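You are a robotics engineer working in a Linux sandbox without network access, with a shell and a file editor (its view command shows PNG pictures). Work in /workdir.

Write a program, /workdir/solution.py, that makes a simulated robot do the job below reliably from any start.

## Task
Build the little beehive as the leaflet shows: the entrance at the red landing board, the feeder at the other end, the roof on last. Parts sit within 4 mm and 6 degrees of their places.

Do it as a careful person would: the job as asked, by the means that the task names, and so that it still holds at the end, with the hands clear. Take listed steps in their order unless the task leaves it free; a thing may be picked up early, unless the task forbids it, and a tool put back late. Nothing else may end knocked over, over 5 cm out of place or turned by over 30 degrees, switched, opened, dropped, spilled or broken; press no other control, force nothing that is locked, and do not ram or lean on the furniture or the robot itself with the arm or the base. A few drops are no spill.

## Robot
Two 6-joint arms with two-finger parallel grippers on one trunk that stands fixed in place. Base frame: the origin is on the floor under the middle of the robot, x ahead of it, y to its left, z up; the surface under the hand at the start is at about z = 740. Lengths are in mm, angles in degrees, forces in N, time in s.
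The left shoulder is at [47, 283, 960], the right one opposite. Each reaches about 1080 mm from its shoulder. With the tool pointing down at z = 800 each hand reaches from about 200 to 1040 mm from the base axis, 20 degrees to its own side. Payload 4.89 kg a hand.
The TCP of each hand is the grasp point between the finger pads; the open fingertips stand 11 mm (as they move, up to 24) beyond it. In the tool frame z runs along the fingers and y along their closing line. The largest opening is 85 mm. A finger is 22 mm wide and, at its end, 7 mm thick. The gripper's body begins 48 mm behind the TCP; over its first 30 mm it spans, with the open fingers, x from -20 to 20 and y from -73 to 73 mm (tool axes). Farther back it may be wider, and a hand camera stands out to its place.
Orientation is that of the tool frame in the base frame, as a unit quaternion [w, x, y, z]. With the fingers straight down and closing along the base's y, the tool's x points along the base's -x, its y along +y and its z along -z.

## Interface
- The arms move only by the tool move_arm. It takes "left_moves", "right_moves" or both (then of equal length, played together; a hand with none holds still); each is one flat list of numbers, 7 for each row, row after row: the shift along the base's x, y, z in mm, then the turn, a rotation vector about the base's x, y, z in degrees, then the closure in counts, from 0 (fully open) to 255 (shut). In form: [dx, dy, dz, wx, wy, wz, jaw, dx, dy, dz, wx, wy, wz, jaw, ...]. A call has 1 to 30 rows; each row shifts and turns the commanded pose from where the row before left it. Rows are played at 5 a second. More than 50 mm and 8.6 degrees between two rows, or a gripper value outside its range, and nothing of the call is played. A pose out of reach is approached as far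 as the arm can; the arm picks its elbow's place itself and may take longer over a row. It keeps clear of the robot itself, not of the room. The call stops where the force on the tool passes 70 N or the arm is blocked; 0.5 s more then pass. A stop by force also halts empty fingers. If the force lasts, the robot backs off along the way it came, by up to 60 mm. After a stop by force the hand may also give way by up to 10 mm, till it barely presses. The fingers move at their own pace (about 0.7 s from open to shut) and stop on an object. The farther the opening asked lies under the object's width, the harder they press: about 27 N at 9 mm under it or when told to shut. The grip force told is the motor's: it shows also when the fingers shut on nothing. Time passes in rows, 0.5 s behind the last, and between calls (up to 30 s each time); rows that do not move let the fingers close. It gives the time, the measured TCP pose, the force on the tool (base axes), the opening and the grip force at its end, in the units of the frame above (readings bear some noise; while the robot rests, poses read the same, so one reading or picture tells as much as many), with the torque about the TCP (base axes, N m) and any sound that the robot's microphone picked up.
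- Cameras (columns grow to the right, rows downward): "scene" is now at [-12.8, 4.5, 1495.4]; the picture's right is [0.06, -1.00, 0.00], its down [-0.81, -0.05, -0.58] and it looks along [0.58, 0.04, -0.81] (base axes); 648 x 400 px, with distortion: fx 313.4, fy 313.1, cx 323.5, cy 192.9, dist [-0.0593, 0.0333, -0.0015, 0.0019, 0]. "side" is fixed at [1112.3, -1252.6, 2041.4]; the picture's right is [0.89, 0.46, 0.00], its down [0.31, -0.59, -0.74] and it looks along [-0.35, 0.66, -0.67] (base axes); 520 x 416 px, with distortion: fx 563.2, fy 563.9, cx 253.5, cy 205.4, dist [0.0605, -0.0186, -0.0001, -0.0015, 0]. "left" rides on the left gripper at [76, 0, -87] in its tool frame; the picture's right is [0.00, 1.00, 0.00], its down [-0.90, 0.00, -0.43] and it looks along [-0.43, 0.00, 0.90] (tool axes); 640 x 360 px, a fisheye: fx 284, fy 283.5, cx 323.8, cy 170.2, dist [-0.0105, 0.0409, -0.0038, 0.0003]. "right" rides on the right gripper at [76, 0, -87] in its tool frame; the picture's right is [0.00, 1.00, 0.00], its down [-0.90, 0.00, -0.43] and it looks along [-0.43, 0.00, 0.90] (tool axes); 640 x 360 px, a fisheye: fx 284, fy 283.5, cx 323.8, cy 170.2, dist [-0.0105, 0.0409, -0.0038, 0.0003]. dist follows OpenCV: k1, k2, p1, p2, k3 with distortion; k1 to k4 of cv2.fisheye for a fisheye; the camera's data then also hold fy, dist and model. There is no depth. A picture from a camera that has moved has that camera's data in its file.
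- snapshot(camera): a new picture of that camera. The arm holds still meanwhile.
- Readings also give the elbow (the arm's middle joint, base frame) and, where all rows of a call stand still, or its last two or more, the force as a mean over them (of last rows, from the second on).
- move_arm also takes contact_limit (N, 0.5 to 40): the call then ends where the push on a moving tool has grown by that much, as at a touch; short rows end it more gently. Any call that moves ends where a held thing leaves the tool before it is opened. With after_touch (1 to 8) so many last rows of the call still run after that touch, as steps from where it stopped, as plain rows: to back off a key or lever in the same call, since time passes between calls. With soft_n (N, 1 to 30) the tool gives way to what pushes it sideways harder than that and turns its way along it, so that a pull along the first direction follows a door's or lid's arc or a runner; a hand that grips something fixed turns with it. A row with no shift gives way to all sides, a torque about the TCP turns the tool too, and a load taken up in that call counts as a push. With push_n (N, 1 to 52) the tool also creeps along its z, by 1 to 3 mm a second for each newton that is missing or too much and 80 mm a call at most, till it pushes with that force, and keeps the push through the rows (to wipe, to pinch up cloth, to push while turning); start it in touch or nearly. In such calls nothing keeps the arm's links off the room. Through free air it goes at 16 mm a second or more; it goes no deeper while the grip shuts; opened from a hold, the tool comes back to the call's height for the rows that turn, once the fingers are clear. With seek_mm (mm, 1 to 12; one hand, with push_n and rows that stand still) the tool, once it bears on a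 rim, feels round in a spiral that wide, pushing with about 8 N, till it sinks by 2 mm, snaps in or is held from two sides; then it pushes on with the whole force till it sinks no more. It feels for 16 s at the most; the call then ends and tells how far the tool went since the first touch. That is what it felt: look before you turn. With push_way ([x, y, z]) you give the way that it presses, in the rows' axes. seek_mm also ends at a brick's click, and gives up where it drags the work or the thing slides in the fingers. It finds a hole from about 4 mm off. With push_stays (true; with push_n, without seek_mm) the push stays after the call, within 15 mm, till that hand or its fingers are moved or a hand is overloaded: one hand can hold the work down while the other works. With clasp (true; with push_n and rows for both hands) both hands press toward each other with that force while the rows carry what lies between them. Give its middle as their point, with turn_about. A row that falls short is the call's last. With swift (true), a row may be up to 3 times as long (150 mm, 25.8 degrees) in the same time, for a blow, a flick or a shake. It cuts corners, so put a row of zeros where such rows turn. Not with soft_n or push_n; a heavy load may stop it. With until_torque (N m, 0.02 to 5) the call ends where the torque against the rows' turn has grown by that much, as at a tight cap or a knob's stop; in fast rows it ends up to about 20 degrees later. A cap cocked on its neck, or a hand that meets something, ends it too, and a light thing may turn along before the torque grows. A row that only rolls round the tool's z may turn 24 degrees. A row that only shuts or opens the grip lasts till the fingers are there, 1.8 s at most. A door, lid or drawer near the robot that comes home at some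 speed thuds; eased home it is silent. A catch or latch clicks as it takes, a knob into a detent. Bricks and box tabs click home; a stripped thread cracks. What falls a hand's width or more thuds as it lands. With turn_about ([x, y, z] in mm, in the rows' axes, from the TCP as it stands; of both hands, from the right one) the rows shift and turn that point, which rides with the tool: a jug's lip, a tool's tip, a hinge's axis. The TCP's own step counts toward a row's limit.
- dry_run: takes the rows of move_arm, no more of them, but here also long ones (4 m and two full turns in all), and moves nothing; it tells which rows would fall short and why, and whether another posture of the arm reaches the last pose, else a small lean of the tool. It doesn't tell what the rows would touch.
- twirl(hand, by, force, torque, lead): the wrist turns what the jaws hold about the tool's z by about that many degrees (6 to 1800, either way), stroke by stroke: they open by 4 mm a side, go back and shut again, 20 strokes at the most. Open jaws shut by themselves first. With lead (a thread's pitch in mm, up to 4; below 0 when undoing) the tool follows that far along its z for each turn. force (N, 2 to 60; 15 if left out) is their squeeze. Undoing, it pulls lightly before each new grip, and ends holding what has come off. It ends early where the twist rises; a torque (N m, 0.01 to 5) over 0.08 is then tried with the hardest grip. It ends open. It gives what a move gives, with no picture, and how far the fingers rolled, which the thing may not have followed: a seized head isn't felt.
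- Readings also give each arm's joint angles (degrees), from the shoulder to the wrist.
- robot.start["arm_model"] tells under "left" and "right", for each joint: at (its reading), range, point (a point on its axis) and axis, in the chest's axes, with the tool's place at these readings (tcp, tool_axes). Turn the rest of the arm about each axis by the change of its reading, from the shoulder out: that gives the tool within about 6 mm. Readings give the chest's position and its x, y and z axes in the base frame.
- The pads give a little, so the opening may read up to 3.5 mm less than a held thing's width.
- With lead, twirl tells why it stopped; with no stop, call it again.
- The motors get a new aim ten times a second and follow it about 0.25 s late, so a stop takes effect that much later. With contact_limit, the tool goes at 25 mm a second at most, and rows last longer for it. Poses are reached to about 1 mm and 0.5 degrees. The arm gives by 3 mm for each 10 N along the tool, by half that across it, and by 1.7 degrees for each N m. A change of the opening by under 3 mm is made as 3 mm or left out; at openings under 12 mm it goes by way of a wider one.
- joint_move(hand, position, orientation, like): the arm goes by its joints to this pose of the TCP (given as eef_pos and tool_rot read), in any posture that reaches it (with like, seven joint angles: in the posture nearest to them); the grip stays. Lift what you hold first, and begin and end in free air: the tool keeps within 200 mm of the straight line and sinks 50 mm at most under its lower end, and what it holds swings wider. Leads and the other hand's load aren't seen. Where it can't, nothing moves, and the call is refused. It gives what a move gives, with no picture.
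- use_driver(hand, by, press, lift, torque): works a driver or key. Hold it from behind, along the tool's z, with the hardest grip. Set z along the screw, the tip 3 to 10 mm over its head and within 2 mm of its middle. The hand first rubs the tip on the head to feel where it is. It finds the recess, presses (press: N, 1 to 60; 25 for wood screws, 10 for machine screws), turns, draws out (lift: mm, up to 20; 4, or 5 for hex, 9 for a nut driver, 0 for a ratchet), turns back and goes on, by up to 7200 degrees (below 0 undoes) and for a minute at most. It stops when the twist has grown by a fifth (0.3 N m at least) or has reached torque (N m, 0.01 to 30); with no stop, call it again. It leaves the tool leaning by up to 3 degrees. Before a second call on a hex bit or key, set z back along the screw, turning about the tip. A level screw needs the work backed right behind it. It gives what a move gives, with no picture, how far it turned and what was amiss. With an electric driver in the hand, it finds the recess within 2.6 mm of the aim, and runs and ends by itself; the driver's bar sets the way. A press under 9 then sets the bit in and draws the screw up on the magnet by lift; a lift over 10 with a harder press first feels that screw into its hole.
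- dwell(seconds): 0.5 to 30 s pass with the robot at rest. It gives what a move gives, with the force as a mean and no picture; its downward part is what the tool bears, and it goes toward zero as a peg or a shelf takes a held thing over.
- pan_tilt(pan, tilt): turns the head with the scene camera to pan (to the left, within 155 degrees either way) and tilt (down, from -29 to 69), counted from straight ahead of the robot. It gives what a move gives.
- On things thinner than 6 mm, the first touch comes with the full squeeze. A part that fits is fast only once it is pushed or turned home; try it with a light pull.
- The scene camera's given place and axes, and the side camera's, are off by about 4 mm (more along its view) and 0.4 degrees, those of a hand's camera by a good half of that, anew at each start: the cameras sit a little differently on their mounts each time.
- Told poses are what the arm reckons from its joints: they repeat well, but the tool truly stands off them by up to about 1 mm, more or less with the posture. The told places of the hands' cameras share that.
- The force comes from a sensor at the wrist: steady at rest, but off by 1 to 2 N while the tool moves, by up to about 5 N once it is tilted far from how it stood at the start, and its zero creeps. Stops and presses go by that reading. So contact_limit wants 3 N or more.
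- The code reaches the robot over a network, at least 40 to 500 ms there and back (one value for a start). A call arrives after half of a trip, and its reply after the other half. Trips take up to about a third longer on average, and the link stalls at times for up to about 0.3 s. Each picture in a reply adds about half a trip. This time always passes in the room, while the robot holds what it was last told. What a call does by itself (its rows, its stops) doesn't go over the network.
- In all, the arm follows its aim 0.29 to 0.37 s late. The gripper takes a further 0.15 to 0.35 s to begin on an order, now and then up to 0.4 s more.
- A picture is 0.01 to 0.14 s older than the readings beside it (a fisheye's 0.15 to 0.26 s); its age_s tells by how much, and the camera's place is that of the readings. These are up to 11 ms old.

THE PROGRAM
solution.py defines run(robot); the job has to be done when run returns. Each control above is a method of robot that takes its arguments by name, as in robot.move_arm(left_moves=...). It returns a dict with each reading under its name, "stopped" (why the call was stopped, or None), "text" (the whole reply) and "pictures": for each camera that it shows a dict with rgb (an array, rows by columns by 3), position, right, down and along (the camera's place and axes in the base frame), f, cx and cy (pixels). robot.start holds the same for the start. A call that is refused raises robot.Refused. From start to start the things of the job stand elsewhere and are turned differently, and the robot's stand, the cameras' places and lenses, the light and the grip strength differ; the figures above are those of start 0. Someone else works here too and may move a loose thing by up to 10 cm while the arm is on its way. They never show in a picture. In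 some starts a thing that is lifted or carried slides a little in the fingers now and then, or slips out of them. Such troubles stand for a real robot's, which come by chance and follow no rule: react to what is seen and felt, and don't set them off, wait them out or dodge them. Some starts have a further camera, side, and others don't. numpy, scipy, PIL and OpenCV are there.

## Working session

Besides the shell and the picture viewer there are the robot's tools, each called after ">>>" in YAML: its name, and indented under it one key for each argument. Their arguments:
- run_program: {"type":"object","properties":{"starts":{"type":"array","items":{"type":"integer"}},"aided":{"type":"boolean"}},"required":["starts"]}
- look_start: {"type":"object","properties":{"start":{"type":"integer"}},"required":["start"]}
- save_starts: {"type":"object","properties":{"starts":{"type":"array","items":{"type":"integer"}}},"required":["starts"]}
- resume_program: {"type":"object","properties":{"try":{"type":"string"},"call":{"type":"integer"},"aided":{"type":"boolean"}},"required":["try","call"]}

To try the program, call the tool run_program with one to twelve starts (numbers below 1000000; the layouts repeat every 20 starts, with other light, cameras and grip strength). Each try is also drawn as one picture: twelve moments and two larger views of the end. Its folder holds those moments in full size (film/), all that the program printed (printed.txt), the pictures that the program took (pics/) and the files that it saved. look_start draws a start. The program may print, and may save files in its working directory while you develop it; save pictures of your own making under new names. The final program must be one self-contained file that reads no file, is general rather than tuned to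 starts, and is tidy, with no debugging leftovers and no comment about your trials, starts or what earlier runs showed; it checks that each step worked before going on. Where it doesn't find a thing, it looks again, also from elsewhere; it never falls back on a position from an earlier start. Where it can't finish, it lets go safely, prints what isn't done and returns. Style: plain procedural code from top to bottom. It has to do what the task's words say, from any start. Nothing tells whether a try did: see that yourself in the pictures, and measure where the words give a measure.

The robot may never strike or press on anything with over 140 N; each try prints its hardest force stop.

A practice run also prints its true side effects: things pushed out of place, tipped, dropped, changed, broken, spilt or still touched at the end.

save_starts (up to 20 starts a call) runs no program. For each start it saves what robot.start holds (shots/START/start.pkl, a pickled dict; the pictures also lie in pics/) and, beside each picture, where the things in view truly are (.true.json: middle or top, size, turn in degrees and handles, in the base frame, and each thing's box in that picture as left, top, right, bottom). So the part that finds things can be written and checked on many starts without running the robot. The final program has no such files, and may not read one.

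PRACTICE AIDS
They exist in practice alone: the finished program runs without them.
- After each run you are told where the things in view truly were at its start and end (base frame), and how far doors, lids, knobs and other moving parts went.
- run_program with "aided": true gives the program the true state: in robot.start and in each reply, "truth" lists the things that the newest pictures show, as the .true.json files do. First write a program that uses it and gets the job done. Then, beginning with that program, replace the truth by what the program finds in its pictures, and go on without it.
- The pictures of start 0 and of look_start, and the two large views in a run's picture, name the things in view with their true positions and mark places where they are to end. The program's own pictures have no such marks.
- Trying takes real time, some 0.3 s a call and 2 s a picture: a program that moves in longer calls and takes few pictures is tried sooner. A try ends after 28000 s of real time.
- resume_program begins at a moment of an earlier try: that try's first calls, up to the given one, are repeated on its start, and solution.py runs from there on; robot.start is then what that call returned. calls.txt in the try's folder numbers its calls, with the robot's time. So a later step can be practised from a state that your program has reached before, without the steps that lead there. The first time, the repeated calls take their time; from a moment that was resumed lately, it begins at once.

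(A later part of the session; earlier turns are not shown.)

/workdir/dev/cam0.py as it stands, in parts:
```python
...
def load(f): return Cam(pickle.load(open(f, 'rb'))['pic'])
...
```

```bash
cd /workdir && cat src/80_job.py; cat dev/tail.py
```

```text
# ---------------------------------------------------------------- taking and fitting a part

TRIALS = ((0, 0), (0, 0), (1.5, 0), (-1.5, 0), (0, 1.5), (0, -1.5))  # offsets of the tries at a seat, across and along it


def is_holding(hand, grip):
    return max(grip["width"] - 4.5, 0.5) < grip_width(hand) < grip["width"] + 3


def is_firm(part):
    grip = part["grip"]
    return is_holding(part["hand"], grip) and distance(part["pose"], inv(grip["pose"])) < grip["slack"]


def lose(part):
    """Forgets a part that is no longer where it was, and looks for it again."""
    last_seen = tool_pose(part["hand"]) @ part["pose"] if part["hand"] else part["pose"]
    THINGS[:] = all_but(part)
    search_for(part["kind"], last_seen)


def standoff(pose, grip):
    """Where the open hand stands to look at what it grips at this pose."""
    return with_room(pose @ shift(z=-grip["back"]), hand_boxes(WIDEST))


def take(hand, part, grip):
    """Looks at the part from close by, grips it and lifts it. True if it is held."""
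    if travel(hand, standoff(part["pose"] @ grip["approach"], grip), WIDEST):
        part.setdefault("missed by", []).append(hand)
        return False
    lean = 1.5 if lean_of(part["pose"]) > 1.5 or part["kind"] == "slide" else 0.1
    measure(part, [look(hand)], level_spread(part["kind"], 1.5, 0.3, lean, 1), THINGS)
    if part["match"] > 0.25:
        goal = part["pose"] @ grip["approach"]
        set_jaws(hand, grip["opening"])
        near = [goal @ shift(z=-grip["back"]), goal @ shift(z=-grip["depth"] - 4)]
        if not (move(hand, near, 25, 2) or move(hand, [goal], 4, 2, contact_limit=6)):
            x, _, z = (inv(tool_pose(hand)) @ goal)[:3, 3]
            set_jaws(hand, 0)
            move(hand, [part["pose"] @ pose for pose in grip["swing"]], 8)
            if is_holding(hand, grip):
                part.update(hand=hand, grip=grip, pose=shift(x, 0, z) @ inv(grip["pose"]))
                part["home"] = tool_pose(hand) @ part["pose"]
                move(hand, [shift(z=25) @ tool_pose(hand)], 10, 1)
                return True
            set_jaws(hand, grip["opening"])
        move(hand, near[:1], 15)
    lose(part)
    return False


def measure_held(part, view):
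    """Measures the part in the fingers. It lies as before, unless the view clearly shows that it has slid down or
    aside, or swung about the pads. The slide shows too few edges to tell more than the first."""
    def better(best, start, moves, spread, margin):
        support, pose = best_fit(part, [pads @ move @ inv(pads) @ start for move in moves], [view], spread, inv(start) @ pads)
        return (support, pose) if support > best[0] + margin else best

    gripped, depth = inv(part["grip"]["pose"]), part["grip"]["depth"]
    pads = view["tool"] @ gripped @ part["grip"]["pads"]
    pads = inv(view["tool"]) @ shift(*pads[:3, 3]) @ turn(z=yaw_of(pads @ turn(z=90)) - 90)
    best = better((0, part["pose"]), part["pose"], [shift()], (0.3, 0.3, 0.4, 0.15, 0.3, 0.2), 0)
    best = better(best, gripped, [shift(z=-way) for way in np.arange(0, depth - 1, 4)], (0.3, 0.3, 1.2, 0.15, 0.4, 0.2), 0.07)
    if part["kind"] != "slide":
        if best[0] < max(0.3, part["support"] - 0.12):
            best = better(best, best[1], [turn(y=angle) for angle in range(-36, 37, 4)], (1.5, 0.4, 3, 0.4, 1.5, 0.4), 0.15)
        best = better(best, best[1], [shift(way) for way in (-9, -4, 4, 9)], (1.5, 0.3, 1.5, 0.15, 0.6, 0.2), 0.13)
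    part["support"], part["pose"] = best


def sight(part, base):
    """Measures the part in the fingers and the base below it. False if the base isn't there."""
    view = look(part["hand"])
    if is_holding(part["hand"], part["grip"]):
        measure_held(part, view)
    return adjust(base, [view])


def off_seat(part, base, seat):
    """How high the held part stands over its seat, and how far it leans from there."""
    pose, home = tool_pose(part["hand"]) @ part["pose"], base["pose"] @ seat
    return pose[2, 3] - home[2, 3], lean_of(pose @ inv(home))


def lower(part, base, seat, entry):
    """Brings the held part over its seat and lowers it there by feel. True once it is in."""
    def tool_at(height, across=0.0, along=0.0):
        return shift(z=height) @ base["pose"] @ seat @ shift(along, across) @ inv(part["pose"])

    hand, drop = part["hand"], part["grip"]["drop"]
    off_wall = -12 if part["kind"] == "slide" and base is STATE["hive"] else 0
    top = base["model"]["boxes"][:, 2].max() - apply(seat, corners_of(part["model"]["boxes"]))[:, 2].min()
    travel(hand, tool_at(max(top, entry) + 30, off_wall))
    if not sight(part, base):
        return False
    for offset in TRIALS:
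        if is_firm(part):
            move(hand, [tool_at(entry + 12, off_wall / 2)], 10, 3, contact_limit=8)
            sight(part, base)
        if not is_firm(part):
            break
        move(hand, [tool_at(entry + 4, *offset)], 4, 2, contact_limit=8)
        move(hand, [tool_at(max(entry - 10, drop), *offset)], 1.5, 2, contact_limit=8)
        sight(part, base)
        height, lean = off_seat(part, base, seat)
        if is_holding(hand, part["grip"]) and height < max(entry - 5, drop + 2) and lean < 3:
            for force in (10, 18, 28):
                if height > drop + 8:
                    move(hand, [tool_at(drop + 4, *offset)], 5, contact_limit=force)
                move(hand, [tool_at(drop or -3, *offset)], 1.5, contact_limit=force)
                height, lean = off_seat(part, base, seat)
                if height < drop + 2:
                    break
            if height < drop + 10:
                return True
        move(hand, [shift(z=max(entry + 18 - height, 3)) @ tool_pose(hand)], 10)
    return False


def let_go(part):
    hand, grip, gripping = part["hand"], part["grip"], tool_pose(part["hand"])
    part.update(hand=None, pose=gripping @ part["pose"])
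    set_jaws(hand, grip["width"] + RELEASE)
    move(hand, [gripping @ shift(z=-grip["back"]), standoff(gripping, grip)], 10)
    set_jaws(hand, WIDEST)


def put_back(part):
    """Sets a part that doesn't go in down where it was taken from."""
    hand, home = part["hand"], part["home"] @ inv(part["pose"])
    travel(hand, shift(z=100) @ home)
    move(hand, [shift(z=-2) @ home], 3, contact_limit=6)
    let_go(part)


def sits(part, base, seat, entry, views):
    """Checks in the views that the part is in its place: no higher or leaning pose may suit it clearly better."""
    part["pose"] = base["pose"] @ seat
    adjust(base, views)
    home, middle = base["pose"] @ seat, shift(*centre_of(part["model"]))
    support, part["pose"] = best_fit(part, [home], views, (0.8, 0.5, 0.7, 0.1, 0.2, 0.3), middle)
    amiss = [shift(z=up) @ home @ turn(y=tilt) for up in np.arange(6, min(entry, 30) + 4, 5) for tilt in (-4, 0, 4)]
    amiss_support, amiss_pose = best_fit(part, amiss, views, (0.8, 0.5, 1.5, 0.1, 1.2, 0.3), middle)
    if amiss_support > support + 0.1:
        support, part["pose"] = amiss_support, amiss_pose
    part["match"] = support * min(1.0, colour_share(part, KINDS[part["kind"]][1], views, THINGS) / 0.4)
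    return part["match"] > 0.2 and distance(part["pose"], home) < 3.5


def deliver(part, base, seat, entry):
    """Fits the held part into its seat, lets go and checks it. True if it sits there."""
    hand = part["hand"]
    if not take_over(hand):
        return False
    for _ in range(2):
        if lower(part, base, seat, entry):
            let_go(part)
            view = look(hand)
            if sits(part, base, seat, entry, [view]) or sits(part, base, seat, entry, [view] + looks_around(hand, part)):
                return True
            if part["match"] <= 0.2:
                lose(part)
            return False
        if not is_holding(hand, part["grip"]):
            lose(part)
            return False
        if not is_firm(part):
            break
        measure_hive(hand)
    put_back(part)
    return False


def join_hive(part, seat):
    """Makes the seated part a piece of the hive's model."""
    hive, model = STATE["hive"], part["model"]
    ends = np.stack([apply(seat, model["boxes"][:, :, i]) for i in (0, 1)], 2)
    edges = np.c_[apply(seat, model["edges"][:, :3]), model["edges"][:, 3:] @ seat[:3, :3].T]
    hive["model"] = {"boxes": np.vstack([hive["model"]["boxes"], np.sort(ends, 2)]),
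                     "edges": np.vstack([hive["model"]["edges"], edges])}
    THINGS[:] = all_but(part)


# ---------------------------------------------------------------- the job

def lying_slides():
    return [slide for slide in loose_parts("slide") if lean_of(slide["pose"]) > 10]


def pick_up_slide():
    """A lying slide can only be taken by its edges. Takes it so, on its way to the holder where it will stand."""
    for rack in loose_parts("post rack"):
        for _ in range(3):
            obstacles = [thing for thing in THINGS if thing["kind"] not in ("post", "slide")]
            burden = {hand: sum(crossing(other, post["pose"]) for post in loose_parts("post"))
                      for hand, other in (HANDS, HANDS[::-1])}
            option = choose(lying_slides(), edge_grips(), rack, [turn(z=90), turn(z=-90)], obstacles, burden)
            if option:
                hand, slide, grip, slide["seat"] = option
                take(hand, slide, grip)


def stand_slide():
    """Stands a slide that is held by its edges in its holder."""
    for slide in [thing for thing in THINGS if thing["hand"]]:
        if deliver(slide, loose_parts("post rack")[0], slide["seat"], 20):
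            slide["pose"] = slide["pose"] @ turn(x=3.5)  # it leans toward its tab


def set_anew(part):
    """Sets a post or a wall that lies awkwardly down where it can be gripped better. False if there is no way to."""
    for base, seats, entry in stopovers(part["kind"]):
        others = [thing for thing in all_but(part) if thing is not base and "rack" not in thing["kind"]]
        seats = [seat for seat in seats if clearance(base["pose"] @ seat, part["model"]["boxes"], others, (0, 0, 200)) > 3]
        option = choose([part], rough_grips(part["kind"]), base, seats, all_but(part))
        if option:
            hand, _, grip, seat = option
            if take(hand, part, grip):
                deliver(part, base, seat, entry)
            return True
    return False


def fit_part(kind, seat):
    """Fits a part of this kind into its seat in the hive, trying anew after each mishap. True if it sits there."""
    hive, (entry, turns) = STATE["hive"], FITS[kind]
    for _ in range(9):
        if kind == "slide":
            pick_up_slide()
        if kind != "post":
            stand_slide()
        if not loose_parts(kind) and not search_for(kind):
            return False
        parts = loose_parts(kind)
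        strays = [part for part in parts if part.pop("strayed", False)]
        parts = [part for part in parts if distance(part["pose"], hive["pose"] @ seat) < 60] or strays or parts
        obstacles = [thing for thing in THINGS if thing["kind"] != kind]
        option = choose(parts, grips_of(kind), hive, [seat @ turn(z=yaw) for yaw in turns], obstacles)
        if not option:
            if not set_anew(parts[0]) and not strays:
                lose(parts[0])
            continue
        hand, part, grip, turned_seat = option
        if hive["measured by"] != hand:
            measure_hive(hand)
        if take(hand, part, grip) and deliver(part, hive, turned_seat, entry):
            join_hive(part, turned_seat)
            return True
        hive["measured by"] = None
    return False


def build_hive():
    """Works through the leaflet's steps. Gives those that are left undone."""
    STATE["hive"] = first_sight()
    if not STATE["hive"]:
        return STEPS
    THINGS.append(STATE["hive"])
    survey()
    pick_up_slide()
    done = 0
    while done < len(STEPS) and fit_part(*STEPS[done]):
        done += 1
    for part in [thing for thing in THINGS if thing["hand"]]:
        if take_over(part["hand"]):
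            put_back(part)
    park(STATE["working"])
    return STEPS[done:]


def run(robot):
    begin(robot)
    left = build_hive()
    print("Not fitted: " + ", ".join(kind for kind, _ in left) if left else "The hive is built.")


# ---- development hooks
import pickle as _pk, time as _time, traceback as _tb
np.set_printoptions(suppress=True, precision=2, linewidth=170)
def fmt(T): return np.round(np.r_[T[:3, 3], Rotation.from_matrix(T[:3, :3]).as_euler('xyz', degrees=True)], 1).tolist()
def _r(v, n=1): return np.round(np.array(v, float), n).tolist()
_LOG = open('log.txt', 'a'); _D = [0]; _N = [0]; _C = [0]; _T0 = _time.time()
def log(*a): print('%6.1f' % STATE.get('reading', {}).get('clock', 0), ' ' * _D[0], *a, file=_LOG, flush=True)
_look = look
_TR = [None]
def look(hand):
    r = STATE["robot"].snapshot(camera=hand); _TR[0] = r.get('truth')
    v = make_view(hand, r["pictures"][hand], STATE["reading"][hand + "_eef_pos"], grip_width(hand)); _C[0] += 1
    _N[0] += 1
    keep = {k: v[k] for k in ('camera', 'told', 'tool', 'opening', 'focal', 'centre', 'dist', 'fisheye')}
    _pk.dump(dict(view=keep, png=cv2.imencode('.png', v['raw'])[1], mount=dict(MOUNT), gains=dict(GAINS), things=[{k: t[k] for k in t if k != 'model' or t['model'] is not MODELS.get(t['kind'])} for t in THINGS], clock=STATE['reading'].get('clock'), truth=_TR[0]), open('view%03d.pkl' % _N[0], 'wb'))
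    v['n'] = _N[0]
    p = held_by(hand); x = ''
    if p and _TR[0]:
        P = tool_pose(hand) @ p['pose']; c = apply(P, centre_of(p['model'])); t = min(_TR[0], key=lambda t: np.linalg.norm(c - t['centre']))
        x = 'TRUE %s off %s yaw %s tilt %s' % (t['name'], _r(t['centre'] - c), _r(wrap(t['yaw'] - yaw_of(P))), t['tilt'])
    log('LOOK', _N[0], hand, x)
    return v
_make_view = make_view
def make_view(camera, picture, *a, **k):
    v = _make_view(camera, picture, *a, **k); v['raw'] = picture['rgb']; return v
_call = call; _A = [None]
def call(name, **a):
    for h in HANDS:
        if h + '_moves' in a:
            _A[0] = tool_pose(h)
            for r in np.reshape(a[h + '_moves'], (-1, 7)):
                p = _A[0][:3, 3] + r[:3]; _A[0] = turn(*r[3:6]) @ _A[0]; _A[0][:3, 3] = p
    st = _call(name, **a); _C[0] += 1
    for h in HANDS:
        if h + '_moves' in a:
            R = STATE['reading']; T = tool_pose(h); A = _A[0]
            log('.', _C[0], h[0], len(a[h + '_moves']) // 7, 'cl%s' % a['contact_limit'] if 'contact_limit' in a else '', _r(T[:3, 3]), 'err', _r(T[:3, 3] - A[:3, 3]), _r(step_of(T @ inv(A))[3:]), 'F', _r(felt(h)), _r(R[h + '_ft_torque'], 2), 'w', _r(grip_width(h)), _r(R[h + '_grip_force'], 0),
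                ('STOP ' + str(st).replace('the force on the tool changed by as much as was asked; the commanded pose now lies on the', '').replace('stopped in ', '')[:(30 if 'as was asked' in str(st) else 300)]) if st else ('SHORT ' + R['text'][R['text'].find('out of reach'):][:200].replace('\n', ' ') if 'out of reach' in R['text'] else ''), *[l[:200] for l in R['text'].split('\n') if 'sound' in l.lower() or 'hear' in l.lower()])
    return st
_fit = fit
def fit(thing, views, spread, others=(), pivot=np.eye(4), search=True):
    p = thing['pose']; s = _fit(thing, views, spread, others, pivot, search)
    if not _Q[0]: log('fit', thing['kind'], thing['hand'] or '', 'd', _r(step_of(inv(p @ pivot) @ thing['pose'] @ pivot), 2), 'sup %.2f n %d' % (s.mean(), len(s)), fmt(thing['pose']))
    return s
_Q = [0]
def _short(x):
    if isinstance(x, dict): return x.get('kind', 'view') + (str(fmt(x['pose'])) + ('m%.2f' % x['match'] if 'match' in x else '') if 'kind' in x else '') if 'width' not in x else 'grip' + str(fmt(x['pose']))
    if isinstance(x, np.ndarray): return str(fmt(x)) if x.shape == (4, 4) else str(_r(x)) if x.size < 8 else 'array'
    if isinstance(x, (list, tuple)): return '(' + ', '.join(_short(i) for i in x[:6]) + ')'
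    if isinstance(x, float): return '%.2f' % x
    return str(x)
def _wrap(name, quiet=False, args=True):
    if name not in globals(): return
    f = globals()[name]
    def g(*a, **k):
        log('>', name, _short(a[:3]) if args else ''); _D[0] += 1; _Q[0] += quiet
        try: r = f(*a, **k)
        finally: _D[0] -= 1; _Q[0] -= quiet
        log('<', name, _short(r), *([_short(a[name == 'take'])] if name in ('sits', 'take', 'confirmed') else []))
        return r
    globals()[name] = g
for _n in 'set_anew fit_part take lower let_go sits park survey search_for lose put_back measure_hive deliver sight confirmed'.split(): _wrap(_n)
_bf = best_fit
def best_fit(thing, poses, views, spread, pivot=np.eye(4)):
    _Q[0] += 1
    try: r = _bf(thing, poses, views, spread, pivot)
    finally: _Q[0] -= 1
    log('best', thing['kind'], thing['hand'] or '', len(poses), 'd', _r(step_of(inv(thing['pose'] @ pivot) @ r[1] @ pivot), 1), 'sup %.2f' % r[0])
    return r
for _n in 'find find_leaflet find_floor find_post_rack'.split(): _wrap(_n, True, False)
_wrap('choose', args=False)
_wic = way_is_clear
def way_is_clear(*a):
    r = _wic(*a); _C[0] += 1
    if not r: log('DRY-F', a[0], fmt(a[1]), fmt(a[2]))
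    return r
_ho = off_seat
def off_seat(*a):
    r = _ho(*a); log('height %.2f lean %.1f' % r); return r
_run = run
def run(robot):
    try: _run(robot)
    except Exception: log(_tb.format_exc()); raise
    finally: log('END real %.0f cpu %.0f' % (_time.time() - _T0, _time.process_time()))
```

```bash
cd /workdir && cat dev/t60.py; python dev/t60.py 2>&1 | tail -50; cat dev/x4.py dev/x4a.py dev/x5.py dev/x5a.py; cat dev/fallen.py; cat dev/t56.py; cat dev/build.sh; cat dev/lib.py | head -80
```

```text
import glob,re,pickle,numpy as np
n=0; takes=0
for f in sorted(glob.glob('/workdir/runs/0[12]*/log.txt')):
    run=f.split('/')[-2]
    if int(run[:3]) in (18,23): continue
    L=open(f).read().split('\n'); drop=False; kind=None; n+=1
    for i,l in enumerate(L):
        t=l[7:].strip()
        m=re.match(r'< take True ([a-z ]+)\[',t)
        if m: kind=m[1]; drop=False; t0=float(l[:6]); takes+=1; rough='set_anew' in ''.join(L[max(0,i-25):i])
        if t.startswith('DROP'): drop=True
        m=re.match(r'\. .* w ([\d.]+) ',t)
        if kind and not drop and m and ('left the tool' in t or float(m[1])<0.4):
            s=''
            for k in L[i:i+14]:
                q=re.search(r'LOOK (\d+)',k)
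                if q:
                    try:
                        d=pickle.load(open(f.replace('log.txt','view%03d.pkl'%int(q[1])),'rb')); h=d['things'][0]['pose'][:3,3]
                        tr=[x for x in d['truth'] or [] if kind.split()[0] in x['name']]
                        if tr: x=max(tr,key=lambda x:x['tilt']); s='%s tilt %s'%(np.round(np.array(x['centre'])-h),x['tilt'])
                    except Exception as e: pass
            out=next((k[7:].strip()[11:] for k in L[i:] if '< fit_part' in k),'?')
            print(run,kind,'rough' if rough else '','dt %.1f'%(float(l[:6])-t0),s,out); kind=None
        if t.startswith('> let_go'): kind=None
print(n,takes)
013_start13 side wall  dt 1.8 [ 71. 299.  40.] tilt 4 True
013_start13 roof  dt 4.5  False
013_start15 side wall  dt 1.8 [117. 314.  40.] tilt 0 True
013_start16 feeder  dt 0.7 [  67. -237.   36.] tilt 0 True
013_start16 frame  dt 1.6 [-0. 54. 65.] tilt 0 True
013_start16 crown board  dt 1.2 [-132. -345.  -11.] tilt 0 True
013_start31 roof  dt 4.2  False
016_start42 feeder  dt 2.1 [ 285. -293.  -12.] tilt 90 False
016_start51 crown board  dt 1.5 [-134. -362.  -13.] tilt 0 True
016_start51 roof  dt 5.3  True
016_start51 roof  dt 5.5  True
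017_start18 frame  dt 26.8 [  61. -350.   40.] tilt 4 ?
021_start63 post  dt 1.6 [-154.   95.   61.] tilt 15 True
021_start63 post  dt 127.3  False
021_start73 roof  dt 2.5  True
022_start101 side wall  dt 4.4 [-67.   1.  55.] tilt 0 True
022_start63 plain wall  dt 2.2 [100. 357.   4.] tilt 88 False
024_start27 post  dt 4.2 [-108. -115.  -10.] tilt 90 False
96 1444


# ---- forced drops
_take = take; _TAKEN = {}
def take(hand, part, grip):
    ok = _take(hand, part, grip); kind = part["kind"]
    if ok:
        _TAKEN[kind] = _TAKEN.get(kind, 0) + 1
        if _TAKEN[kind] in _DROPS.get(kind, ()):
            rng = np.random.default_rng(int(abs(part["home"][0, 3]) * 1000)); n = int(rng.integers(*_ROWS)); T = tool_pose(hand)
            rows = np.reshape(rows_through(hand, route(hand, T, shift(z=130) @ T, 45))[hand + "_moves"], (-1, 7)); rows[n:, 6] = round(255 * (1 - (grip["width"] + 2) / WIDEST))
            log("DROP", kind, n); call("move_arm", **{hand + "_moves": rows.ravel().tolist()}); set_jaws(hand, grip["width"] + 3); set_jaws(hand, 0)
    return ok
_wrap('confirmed', args=True)
_DROPS = {"post": (1, 3, 5)}; _ROWS = (1, 4); STEPS = STEPS[:4]


# ---- resume hook: _RESUME = (run, view, first step, last step, working hand)
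def build_hive():
    run_, n, first, last, hand = _RESUME
    d = _pk.load(open('/workdir/runs/%s/view%03d.pkl' % (run_, n), 'rb'))
    rb = STATE['robot']
    if 'arm_model' not in rb.start: rb.start['arm_model'] = _pk.load(open('/workdir/shots/%d/start.pkl' % (int(run_.split('start')[1]) % 20), 'rb'))['arm_model']
    MOUNT.update(d['mount']); GAINS.update(d['gains']); _N[0] = 200
    THINGS[:] = [dict(t, model=t.get('model', MODELS.get(t['kind']))) for t in d['things']]
    STATE['hive'] = hive = THINGS[0]; STATE['working'] = hand
    for t in THINGS:
        if t['kind'] == 'rack' and 'holds' not in t:
            w = np.ptp(t['model']['boxes'][0, 0]); y = t['pose'][1, 3] - hive['pose'][1, 3]
            t['holds'] = 'side wall' if w > 200 else 'frame' if w < 100 else 'plain wall' if y > 310 else 'entrance wall'
            t['model'] = shape([], plain=KINDS[t['holds']][3])
    for t in [t for t in THINGS if t['hand']]:
        STATE['opening'][t['hand']] = 0
        if not is_holding(t['hand'], t['grip']): lose(t)
    done = first
    while done < last and fit_part(*STEPS[done]): done += 1
    park(STATE['working'])
    return STEPS[done:]
_RESUME = ("022_start63", 50, 6, 9, "left")
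import os; os.environ['OMP_NUM_THREADS']=os.environ['OPENBLAS_NUM_THREADS']='1'
exec(open('/workdir/dev/lib.py').read())
import re,time
cv2.setNumThreads(1)
CASES=[(os.path.basename(r),)+eval(l.split('CASE')[1]) for r in sorted(glob.glob('/workdir/runs/018_*')) for l in open(r+'/log.txt') if 'CASE' in l]
def odd(c): return c[4]>c[3] and (c[7]>2 or c[1]=='cork')
exec(open('/workdir/dev/fallen.py').read())
way_is_clear=lambda *a: True
take_over=lambda h: True
def natural(run,kind):
    L=open('/workdir/runs/%s/log.txt'%run).read().split('\n')
    dr=[i for i,l in enumerate(L) if 'DROP' in l or 'left the tool' in l]
    if run=='021_start63': dr=dr[:1]
    k=[i for i,l in enumerate(L) if '> search_for' in l and i>dr[-1]][0]
    if run[:3]=='020': k=[i for i,l in enumerate(L) if '> search_for (side wall, ' in l and sum('LOOK' in m for m in L[i:i+24])>=7 and sum('LOOK' in m for m in L[i:])>7][-1]
    ns=[int(re.search(r'LOOK (\d+)',l)[1]) for l in L[k:] if 'LOOK' in l]; last=eval(L[k].split('search_for')[1].split(',',1)[1][:-1])
    v=loadn(run,ns[1]); tr=min([t for t in v['truth'] if kind.split()[0] in t['name']],key=lambda t:-t['tilt'])
    return (run,kind,ns[0],ns[3],ns[7],tr['centre'],tr['yaw'],tr['tilt'],last)
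N0=len(CASES)
CASES+=[natural(*a) for a in (('022_start63','plain wall'),('021_start63','post'),('020_start11','side wall'),('020_start4','side wall'),('020_start6','side wall'),('020_start7','side wall'))]
def gdesc(o): return '%s hand-tilt %.0f>%.0f %s'%(o[0][0],180-lean_of(o[1]['pose']@o[2]['approach']),180-lean_of(o[3]@o[2]['pose']),'slant' if o[2]['swing'] else 'w%d'%o[2]['width'])
def one(i):
    c=CASES[i]; hv=[loadn(c[0],n) for n in range(c[2],c[3])]; vs=[loadn(c[0],n) for n in range(c[3],c[4])]; fake(int(c[0].split('start')[1])); MOUNT.update(hv[0]['mount']); THINGS[:]=things_of(hv[0])
    hive=STATE['hive']=[t for t in THINGS if t['kind']=='floor'][0]; x,y=c[8][:2]; t=time.time(); kind=c[1]
    F=find(c[1],hv,((x-200,x+200),(y-200,y+200),table_height()),THINGS,4,True); s='%d %s %s tilt %s yaw %s (%.0fs) '%(i,c[0],c[1],c[7],c[6],time.time()-t)
    for k,p in enumerate(F):
        q=identify(p['kind'],p['pose'],vs+hv[:1],THINGS,True); s+='[%.2f>%.2f %s off %.0f lean %.0f yaw %.0f]'%(p['match'],q['match'],q['kind'][:5],np.linalg.norm(middle_of(q)-c[5]),lean_of(q['pose']),yaw_of(q['pose']))
        if np.linalg.norm(middle_of(q)-c[5])<8: break
    else: return s
    if i<N0 and kind in('plain wall','entrance wall'): THINGS[:]=[t for t in THINGS if t['kind'] not in ('side wall','plain wall')]
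    THINGS.append(q); t=time.time(); pickle.dump((c,THINGS),open('/tmp/case%d.pkl'%i,'wb'))
    seat=[s_ for k,s_ in STEPS if k==kind][-1]
    for rnd in range(4):
        o=choose([q],grips_of(kind),hive,[seat@turn(z=y) for y in FITS[kind][1]],[t for t in THINGS if t['kind']!=kind])
        if o: s+=' | DIRECT '+gdesc(o); break
        for base,seats,entry in stopovers(kind):
            others=[t for t in all_but(q) if t is not base and 'rack' not in t['kind']]
            seats=[x for x in seats if clearance(base['pose']@x,q['model']['boxes'],others,(0,0,200))>3]
            o=choose([q],rough_grips(kind),base,seats,all_but(q))
            if o: break
        if not o: s+=' | STUCK'; break
        s+=' | '+gdesc(o)+' lean %.0f'%lean_of(o[3]); q['pose']=base['pose']@o[3]
    return s+' %.0fs'%(time.time()-t)
if __name__=='__main__':
    from multiprocessing import Pool
    ids=[int(a) for a in sys.argv[1:]] or [0,8,15,45,19,10,11,17,27,34,54,61]+list(range(N0,len(CASES)))
    for s in Pool().imap(one,ids,1): print(s,flush=True)
#!/bin/bash
# usage: build.sh [extra files...]; with none, the final program
cd /workdir; cat src/*.py "$@" > solution.py; python -m py_compile solution.py && wc -l solution.py
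import glob, pickle, sys
for _f in sorted(glob.glob('/workdir/src/*.py')):
    exec(compile(open(_f).read(), _f, 'exec'))
def qpose(st, h):
    q = st[h+'_tool_rot']; T = shift(*st[h+'_eef_pos']); T[:3, :3] = Rotation.from_quat([q[1], q[2], q[3], q[0]]).as_matrix(); return T
def loadv(f, h=None):
    d = pickle.load(open(f, 'rb')); st = d['state']
    if h is None: h = min(('left', 'right'), key=lambda h: np.linalg.norm(np.array(st[h+'_eef_pos'])-d['pic']['position']))
    v = make_view(h, d['pic'], st[h+'_eef_pos'], st[h+'_grip_width']); v['raw'] = d['pic']['rgb']; v['name'] = f.split('/')[-1][:-4]; v['state'] = st
    return v
def draw(view, things, others=(), sc=3, crop=True, gamma=0.8):
    raw = view.get('raw', (view['rgb']*255).astype(np.uint8))
    im = cv2.resize((255*(raw[:, :, ::-1]/255.)**gamma).astype(np.uint8), None, fx=sc, fy=sc, interpolation=cv2.INTER_CUBIC)
    allp = []
    for t in things:
        for s in gather([view], t, list(things)+list(others), 4):
            miss, trust = pull(s, np.zeros(len(s['local'])), 0.8)
            for p, tr in zip(s['pixels'], trust):
                q = (p+.5)*sc-.5; allp.append(q)
                cv2.circle(im, (int(q[0]*16), int(q[1]*16)), 16, (255, 255, 0) if tr > .25 else (255, 0, 255), -1, cv2.LINE_AA, 4)
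    if crop and allp:
        a = np.maximum(np.min(allp, 0)-25, 0).astype(int); b = (np.max(allp, 0)+25).astype(int)
        im = im[a[1]:b[1], a[0]:b[0]]
    im = im[::-1, ::-1].copy() if view['fisheye'] else im.copy()
    cv2.putText(im, view.get('name', ''), (3, 14), 0, .5, (0, 255, 255), 1)
    return im
def pack(ims, W=1900):
    rows = [[]]
    for i in ims:
        if i.shape[1] > W: i = i[:, :W-2]
        if sum(k.shape[1]+2 for k in rows[-1])+i.shape[1]+2 > W: rows.append([])
        rows[-1].append(i)
    out = []
    for l in rows:
        if not l: continue
        H = max(i.shape[0] for i in l); r = np.hstack([cv2.copyMakeBorder(i, 0, H-i.shape[0]+2, 0, 2, 0) for i in l]); out.append(r)
    W = max(r.shape[1] for r in out)
    return np.vstack([cv2.copyMakeBorder(r, 0, 0, 0, W-r.shape[1], 0) for r in out])
def ortho(view, pose, ra, rb, sc=4, grid=10, gamma=.7):
    s = np.arange(ra[0], ra[1], 1/sc); t = np.arange(rb[1], rb[0], -1/sc)
    P = np.stack(np.broadcast_arrays(s[None, :], t[:, None], 0.), -1)
    uv = project(view, apply(pose, P)).astype(np.float32)
    raw = view.get('raw', (view['rgb']*255).astype(np.uint8))
    im = cv2.remap((255*(raw[:, :, ::-1]/255.)**gamma).astype(np.uint8), uv[..., 0], uv[..., 1], cv2.INTER_CUBIC)
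    ov = im.copy()
    for v in np.arange(np.ceil(ra[0]/grid)*grid, ra[1], grid):
        x = int(round((v-ra[0])*sc)); cv2.line(ov, (x, 0), (x, im.shape[0]), (255, 255, 0), 1)
    for v in np.arange(np.ceil(rb[0]/grid)*grid, rb[1], grid):
        y = int(round((rb[1]-v)*sc)); cv2.line(ov, (0, y), (im.shape[1], y), (255, 255, 0), 1)
    im = cv2.addWeighted(im, .78, ov, .22, 0)
    lab = grid*max(1, int(np.ceil(36/(grid*sc))))
    for v in np.arange(np.ceil(ra[0]/lab)*lab, ra[1], lab): cv2.putText(im, '%d' % v, (int((v-ra[0])*sc)-8, 10), 0, .35, (0, 255, 255), 1)
    for v in np.arange(np.ceil(rb[0]/lab)*lab, rb[1], lab): cv2.putText(im, '%d' % v, (0, int((rb[1]-v)*sc)+4), 0, .35, (0, 255, 255), 1)
    return im
def fmt(T): return np.round(np.r_[T[:3, 3], Rotation.from_matrix(T[:3, :3]).as_euler('xyz', degrees=True)], 2).tolist()
np.set_printoptions(suppress=True, precision=2, linewidth=170)
def dimfit(builder, dims, groups, free, its=4, others=()):
    """groups: (views, pose, hand, spread); builder(dims) -> model; fits the dims named in free"""
    things = [dict(kind='x', model=builder(dims), pose=g[1], hand=g[2]) for g in groups]
    for it in range(its):
        m0 = builder(dims); 
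        for t in things: t['model'] = m0
        dE = []
        for k in free:
            d = dict(dims); d[k] += 1e-4; e = builder(d)['edges']
            if e.shape != m0['edges'].shape:
                d[k] -= 2e-4; e = builder(d)['edges']; dE.append(-(e[:, :3]-m0['edges'][:, :3])/1e-4)
            else: dE.append((e[:, :3]-m0['edges'][:, :3])/1e-4)
        terms = []; n = len(free)+6*len(things)
        for i, (t, g) in enumerate(zip(things, groups)):
            if it == 0: fit(t, g[0], g[3], list(things)+list(others))
            for s in gather(g[0], t, list(things)+list(others), 6):
                J = np.zeros((len(s['local']), n)); J[:, len(free)+6*i:len(free)+6*i+6] = offset_slopes(s, np.eye(4))
                for j, de in enumerate(dE):
                    s2 = dict(s); s2['local'] = s['local']+.05*de[np.linalg.norm(m0['edges'][None, :, :3]-s['local'][:, None], axis=2).argmin(1)]
                    J[:, j] = edge_offsets(s2, pose_in(s['view'], t), eye_of(s['view']))/.05
                terms.append((s, J))
        sp = np.r_[np.full(len(free), 3.), np.ravel([np.maximum(g[3], 1e-3) for g in groups])]; x = np.zeros(n)
        for _ in range(8):
            A, b = np.diag(sp**-2), -x/sp**2
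```

```bash
cd /workdir && cat dev/ed.py; sed -n 80,140p dev/lib.py; python - <<'E'
import pickle,numpy as np
s=pickle.load(open('/workdir/shots/0/start.pkl','rb'))
np.set_printoptions(suppress=True,precision=2)
m=s['arm_model']['left']
for k in m: print(k,np.array(m[k]))
print([k for k in s])
E
cat dev/ev.py
```

```text
def sub(f, a, b):
    f='/workdir/src/'+f; s=open(f).read(); assert s.count(a)==1,(f,a,s.count(a)); open(f,'w').write(s.replace(a,b))
def func(f, name, new):
    """replace the def (up to the next top-level blank pair)"""
    f='/workdir/src/'+f; s=open(f).read(); i=s.index('def %s('%name); j=s.find('\n\n\n',i); j=len(s) if j<0 else j+3
    open(f,'w').write(s[:i]+(new.strip('\n')+'\n\n\n' if new else '')+s[j:])
            A, b = np.diag(sp**-2), -x/sp**2
            for s, J in terms:
                miss, tr = pull(s, J@x, [2.5, 1.5, 1, 1, 1, 1, 1, 1][it]); A = A+(J.T*tr)@J; b = b+(J.T*tr)@miss
            x = x+np.linalg.solve(A, b)
        for j, k in enumerate(free): dims[k] += x[j]
        for i, t in enumerate(things): t['pose'] = t['pose']@nudge(x[len(free)+6*i:len(free)+6*i+6])
    sd = np.sqrt(np.diag(np.linalg.inv(A)))*.5
    print({k: '%.2f+-%.2f' % (dims[k], sd[j]) for j, k in enumerate(free)})
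    m0 = builder(dims)
    for t in things: t['model'] = m0; print('  pose', fmt(t['pose']))
    return things
OFF={0:(0,0),5:(0,0),16:(0,0),19:(0,0),1:(0,-50),18:(0,-50),2:(-50,-100),7:(-50,-100),17:(-50,-100),3:(-100,0),8:(-100,0),12:(-100,0),4:(100,0),9:(100,0),10:(100,0),14:(100,0),15:(100,0),6:(-50,0),11:(-100,100),13:(-100,100)}
_GR=[None]
def set_gains(run):
    if _GR[0]==run: return
    _GR[0]=run; old=dict(MOUNT)
    try:
        ref=loadn(run,19); MOUNT.update(ref['mount']); vs=[loadn(run,n) for n in range(1,19)]
        for h in HANDS: balance_colours([v for v in vs if v['camera']==h],things_of(ref)[0])
    except FileNotFoundError: pass
    MOUNT.update(old)
def loadn(run, n):
    d = pickle.load(open('/workdir/runs/%s/view%03d.pkl' % (run, n), 'rb')); v = dict(d['view'])
    set_gains(run)
    v['raw'] = cv2.imdecode(d['png'], 1); rgb = cv2.GaussianBlur(v['raw'].astype(np.float32) / 255, (0, 0), 0.7)
    v.update(rgb=rgb, lab=cv2.cvtColor(rgb, cv2.COLOR_RGB2Lab) * np.float32([1, 1.3, 1.3]), name='%s:%d' % (run, n), mount=d['mount'], things=d['things'], clock=d['clock'], truth=d.get('truth'))
    return v
def ray(v, px):
    px = vec(639-px[0], 359-px[1]); from scipy.optimize import least_squares
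    r = least_squares(lambda a: to_pixels(v, vec(a[0], a[1], 1))-px, [0.01, 0.01]).x
    E = eye_of(v); return E[:3, 3], unit(E[:3, :3]@vec(*r, 1))
def onz(v, px, z=740):
    o, d = ray(v, px); return o+d*(z-o[2])/d[2]
def tri(*obs):
    A = np.zeros((3, 3)); b = np.zeros(3)
    for v, px in obs:
        o, d = ray(v, px); M = np.eye(3)-np.outer(d, d); A += M; b += M@o
    return np.linalg.solve(A, b)
def things_of(v):
    return [dict(t, model=t.get('model', MODELS.get(t['kind']))) for t in v['things']]
class FakeRobot: pass
def fake(start):
    r = FakeRobot(); r.start = pickle.load(open('/workdir/shots/%d/start.pkl' % (start % 20), 'rb')); g = dict(GAINS); begin(r); GAINS.update(g); return r
def topmap(things, centre, half=220, sc=2, extra=()):
    im = np.full((int(2*half*sc),)*2+(3,), 255, np.uint8)
    def px(P): return np.c_[(half-(P[:, 1]-centre[1]))*sc, (half-(P[:, 0]-centre[0]))*sc].astype(np.int32)
    cols = {'slide': (0, 0, 255), 'feeder': (0, 160, 0), 'leaflet': (128, 128, 128), 'side wall': (255, 0, 0), 'floor': (0, 120, 200)}
    for pose, boxes, c in [(t['pose'], t['model']['boxes'], cols.get(t['kind'], (60, 80, 100))) for t in things if t['kind'] != 'table' and not t['hand']]+[(p, b, (255, 0, 255)) for p, b in extra]:
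        for b in boxes: cv2.polylines(im, [cv2.convexHull(px(apply(pose, corners_of(b[None]))))], True, c, 1, cv2.LINE_AA)
    return im
def why(pose, opening, obstacles):
    b = hand_boxes(opening)
    return [(t['kind'], round(g, 1), round(g2, 1)) for t in obstacles for g, g2 in [(clearance(pose, b, [t], -45*pose[:3, 2]), clearance(pose, b, [t], (0, 0, 200)))] if min(g, g2) < 5]
_things_of = things_of
def things_of(v):
    th = _things_of(v); hive = [t for t in th if t['kind'] == 'floor']
    for t in th:
        if t['kind'] == 'rack' and 'holds' not in t:
            n = np.ptp(t['model']['boxes'][0, 0]); y = t['pose'][1, 3] - hive[0]['pose'][1, 3]
            t['holds'] = 'side wall' if n > 200 else 'frame' if n < 100 else 'plain wall' if y > 310 else 'entrance wall'
            t['model'] = shape([], plain=KINDS[t['holds']][3])
at [ 5.18 13.45  0.   85.86 99.38 89.98  5.07]
range [[-170.  170.]
 [ -95.  112.]
 [   0.    0.]
 [   2.  164.]
 [ -66.  273.]
 [-170.  170.]
 [-175.  175.]]
point [[ 60.  420.    0. ]
 [ 47.5 282.6   0. ]
 [ 47.5 282.6   0. ]
 [157.9 404.1 413.3]
 [543.1 369.2 349.9]
 [531.6 242.7 349.9]
 [631.3 233.6 250. ]]
axis [[ 0.    0.   -1.  ]
 [ 0.09  1.    0.  ]
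 [ 0.    0.    0.  ]
 [ 0.09  1.    0.  ]
 [-0.09 -1.    0.  ]
 [ 1.   -0.09  0.  ]
 [-0.    0.    1.  ]]
slides [False False False False False False False]
tcp [631.5 233.6 107.9]
tool_axes [[-1.  0. -0.]
 [ 0.  1. -0.]
 [ 0. -0. -1.]]
['stopped', 'text', 'clock', 'left_eef_pos', 'left_tool_rot', 'left_wrist_force', 'left_ft_torque', 'left_grip_width', 'left_grip_force', 'left_joint angles', 'left_elbow', 'right_eef_pos', 'right_tool_rot', 'right_wrist_force', 'right_ft_torque', 'right_grip_width', 'right_grip_force', 'right_joint angles', 'right_elbow', 'chest position', 'chest axes', 'head pan, tilt', 'pictures', 'arm_model']
import sys,re
# events of a run: retries, losses, loose fits adopted
for run in sys.argv[1:]:
    L=open('/workdir/runs/%s/log.txt'%run).read().split('\n'); print('#',run,L[-2][7:]); out=[]; cur=None
    for i,l in enumerate(L):
        t=l[7:].strip()
        if t.startswith('> fit_part'): cur=[t[12:].split(',')[0]+'@'+l[:6].strip()]; out.append(cur)
        if cur is None: cur=['pre']; out.append(cur)
        if t.startswith('height'): cur.append('h%.1f'%float(t.split()[1])+('/%s'%t.split()[3] if len(t.split())>3 and float(t.split()[3])>1.5 else ''))
        elif t.startswith('DROP'): cur.append('DROP')
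        elif t.startswith('< confirmed False'): cur.append('unconf')
        elif t.startswith('< choose None'): cur.append('NOOPT')
        elif t.startswith('> lose'): cur.append('LOSE')
        elif t.startswith('> put_back'): cur.append('PUTBACK')
        elif re.match(r'< (take|sits|sight|lower|search_for) False',t): cur.append(t.split()[1].upper()+'-F')
        elif 'SHORT' in t: cur.append('SHORT')
        elif 'STOP' in t and ' cl' not in t[:20]: cur.append('STOP(%s)'%t.split('STOP')[1][:70])
    print(' | '.join(' '.join(c) for c in out))
```

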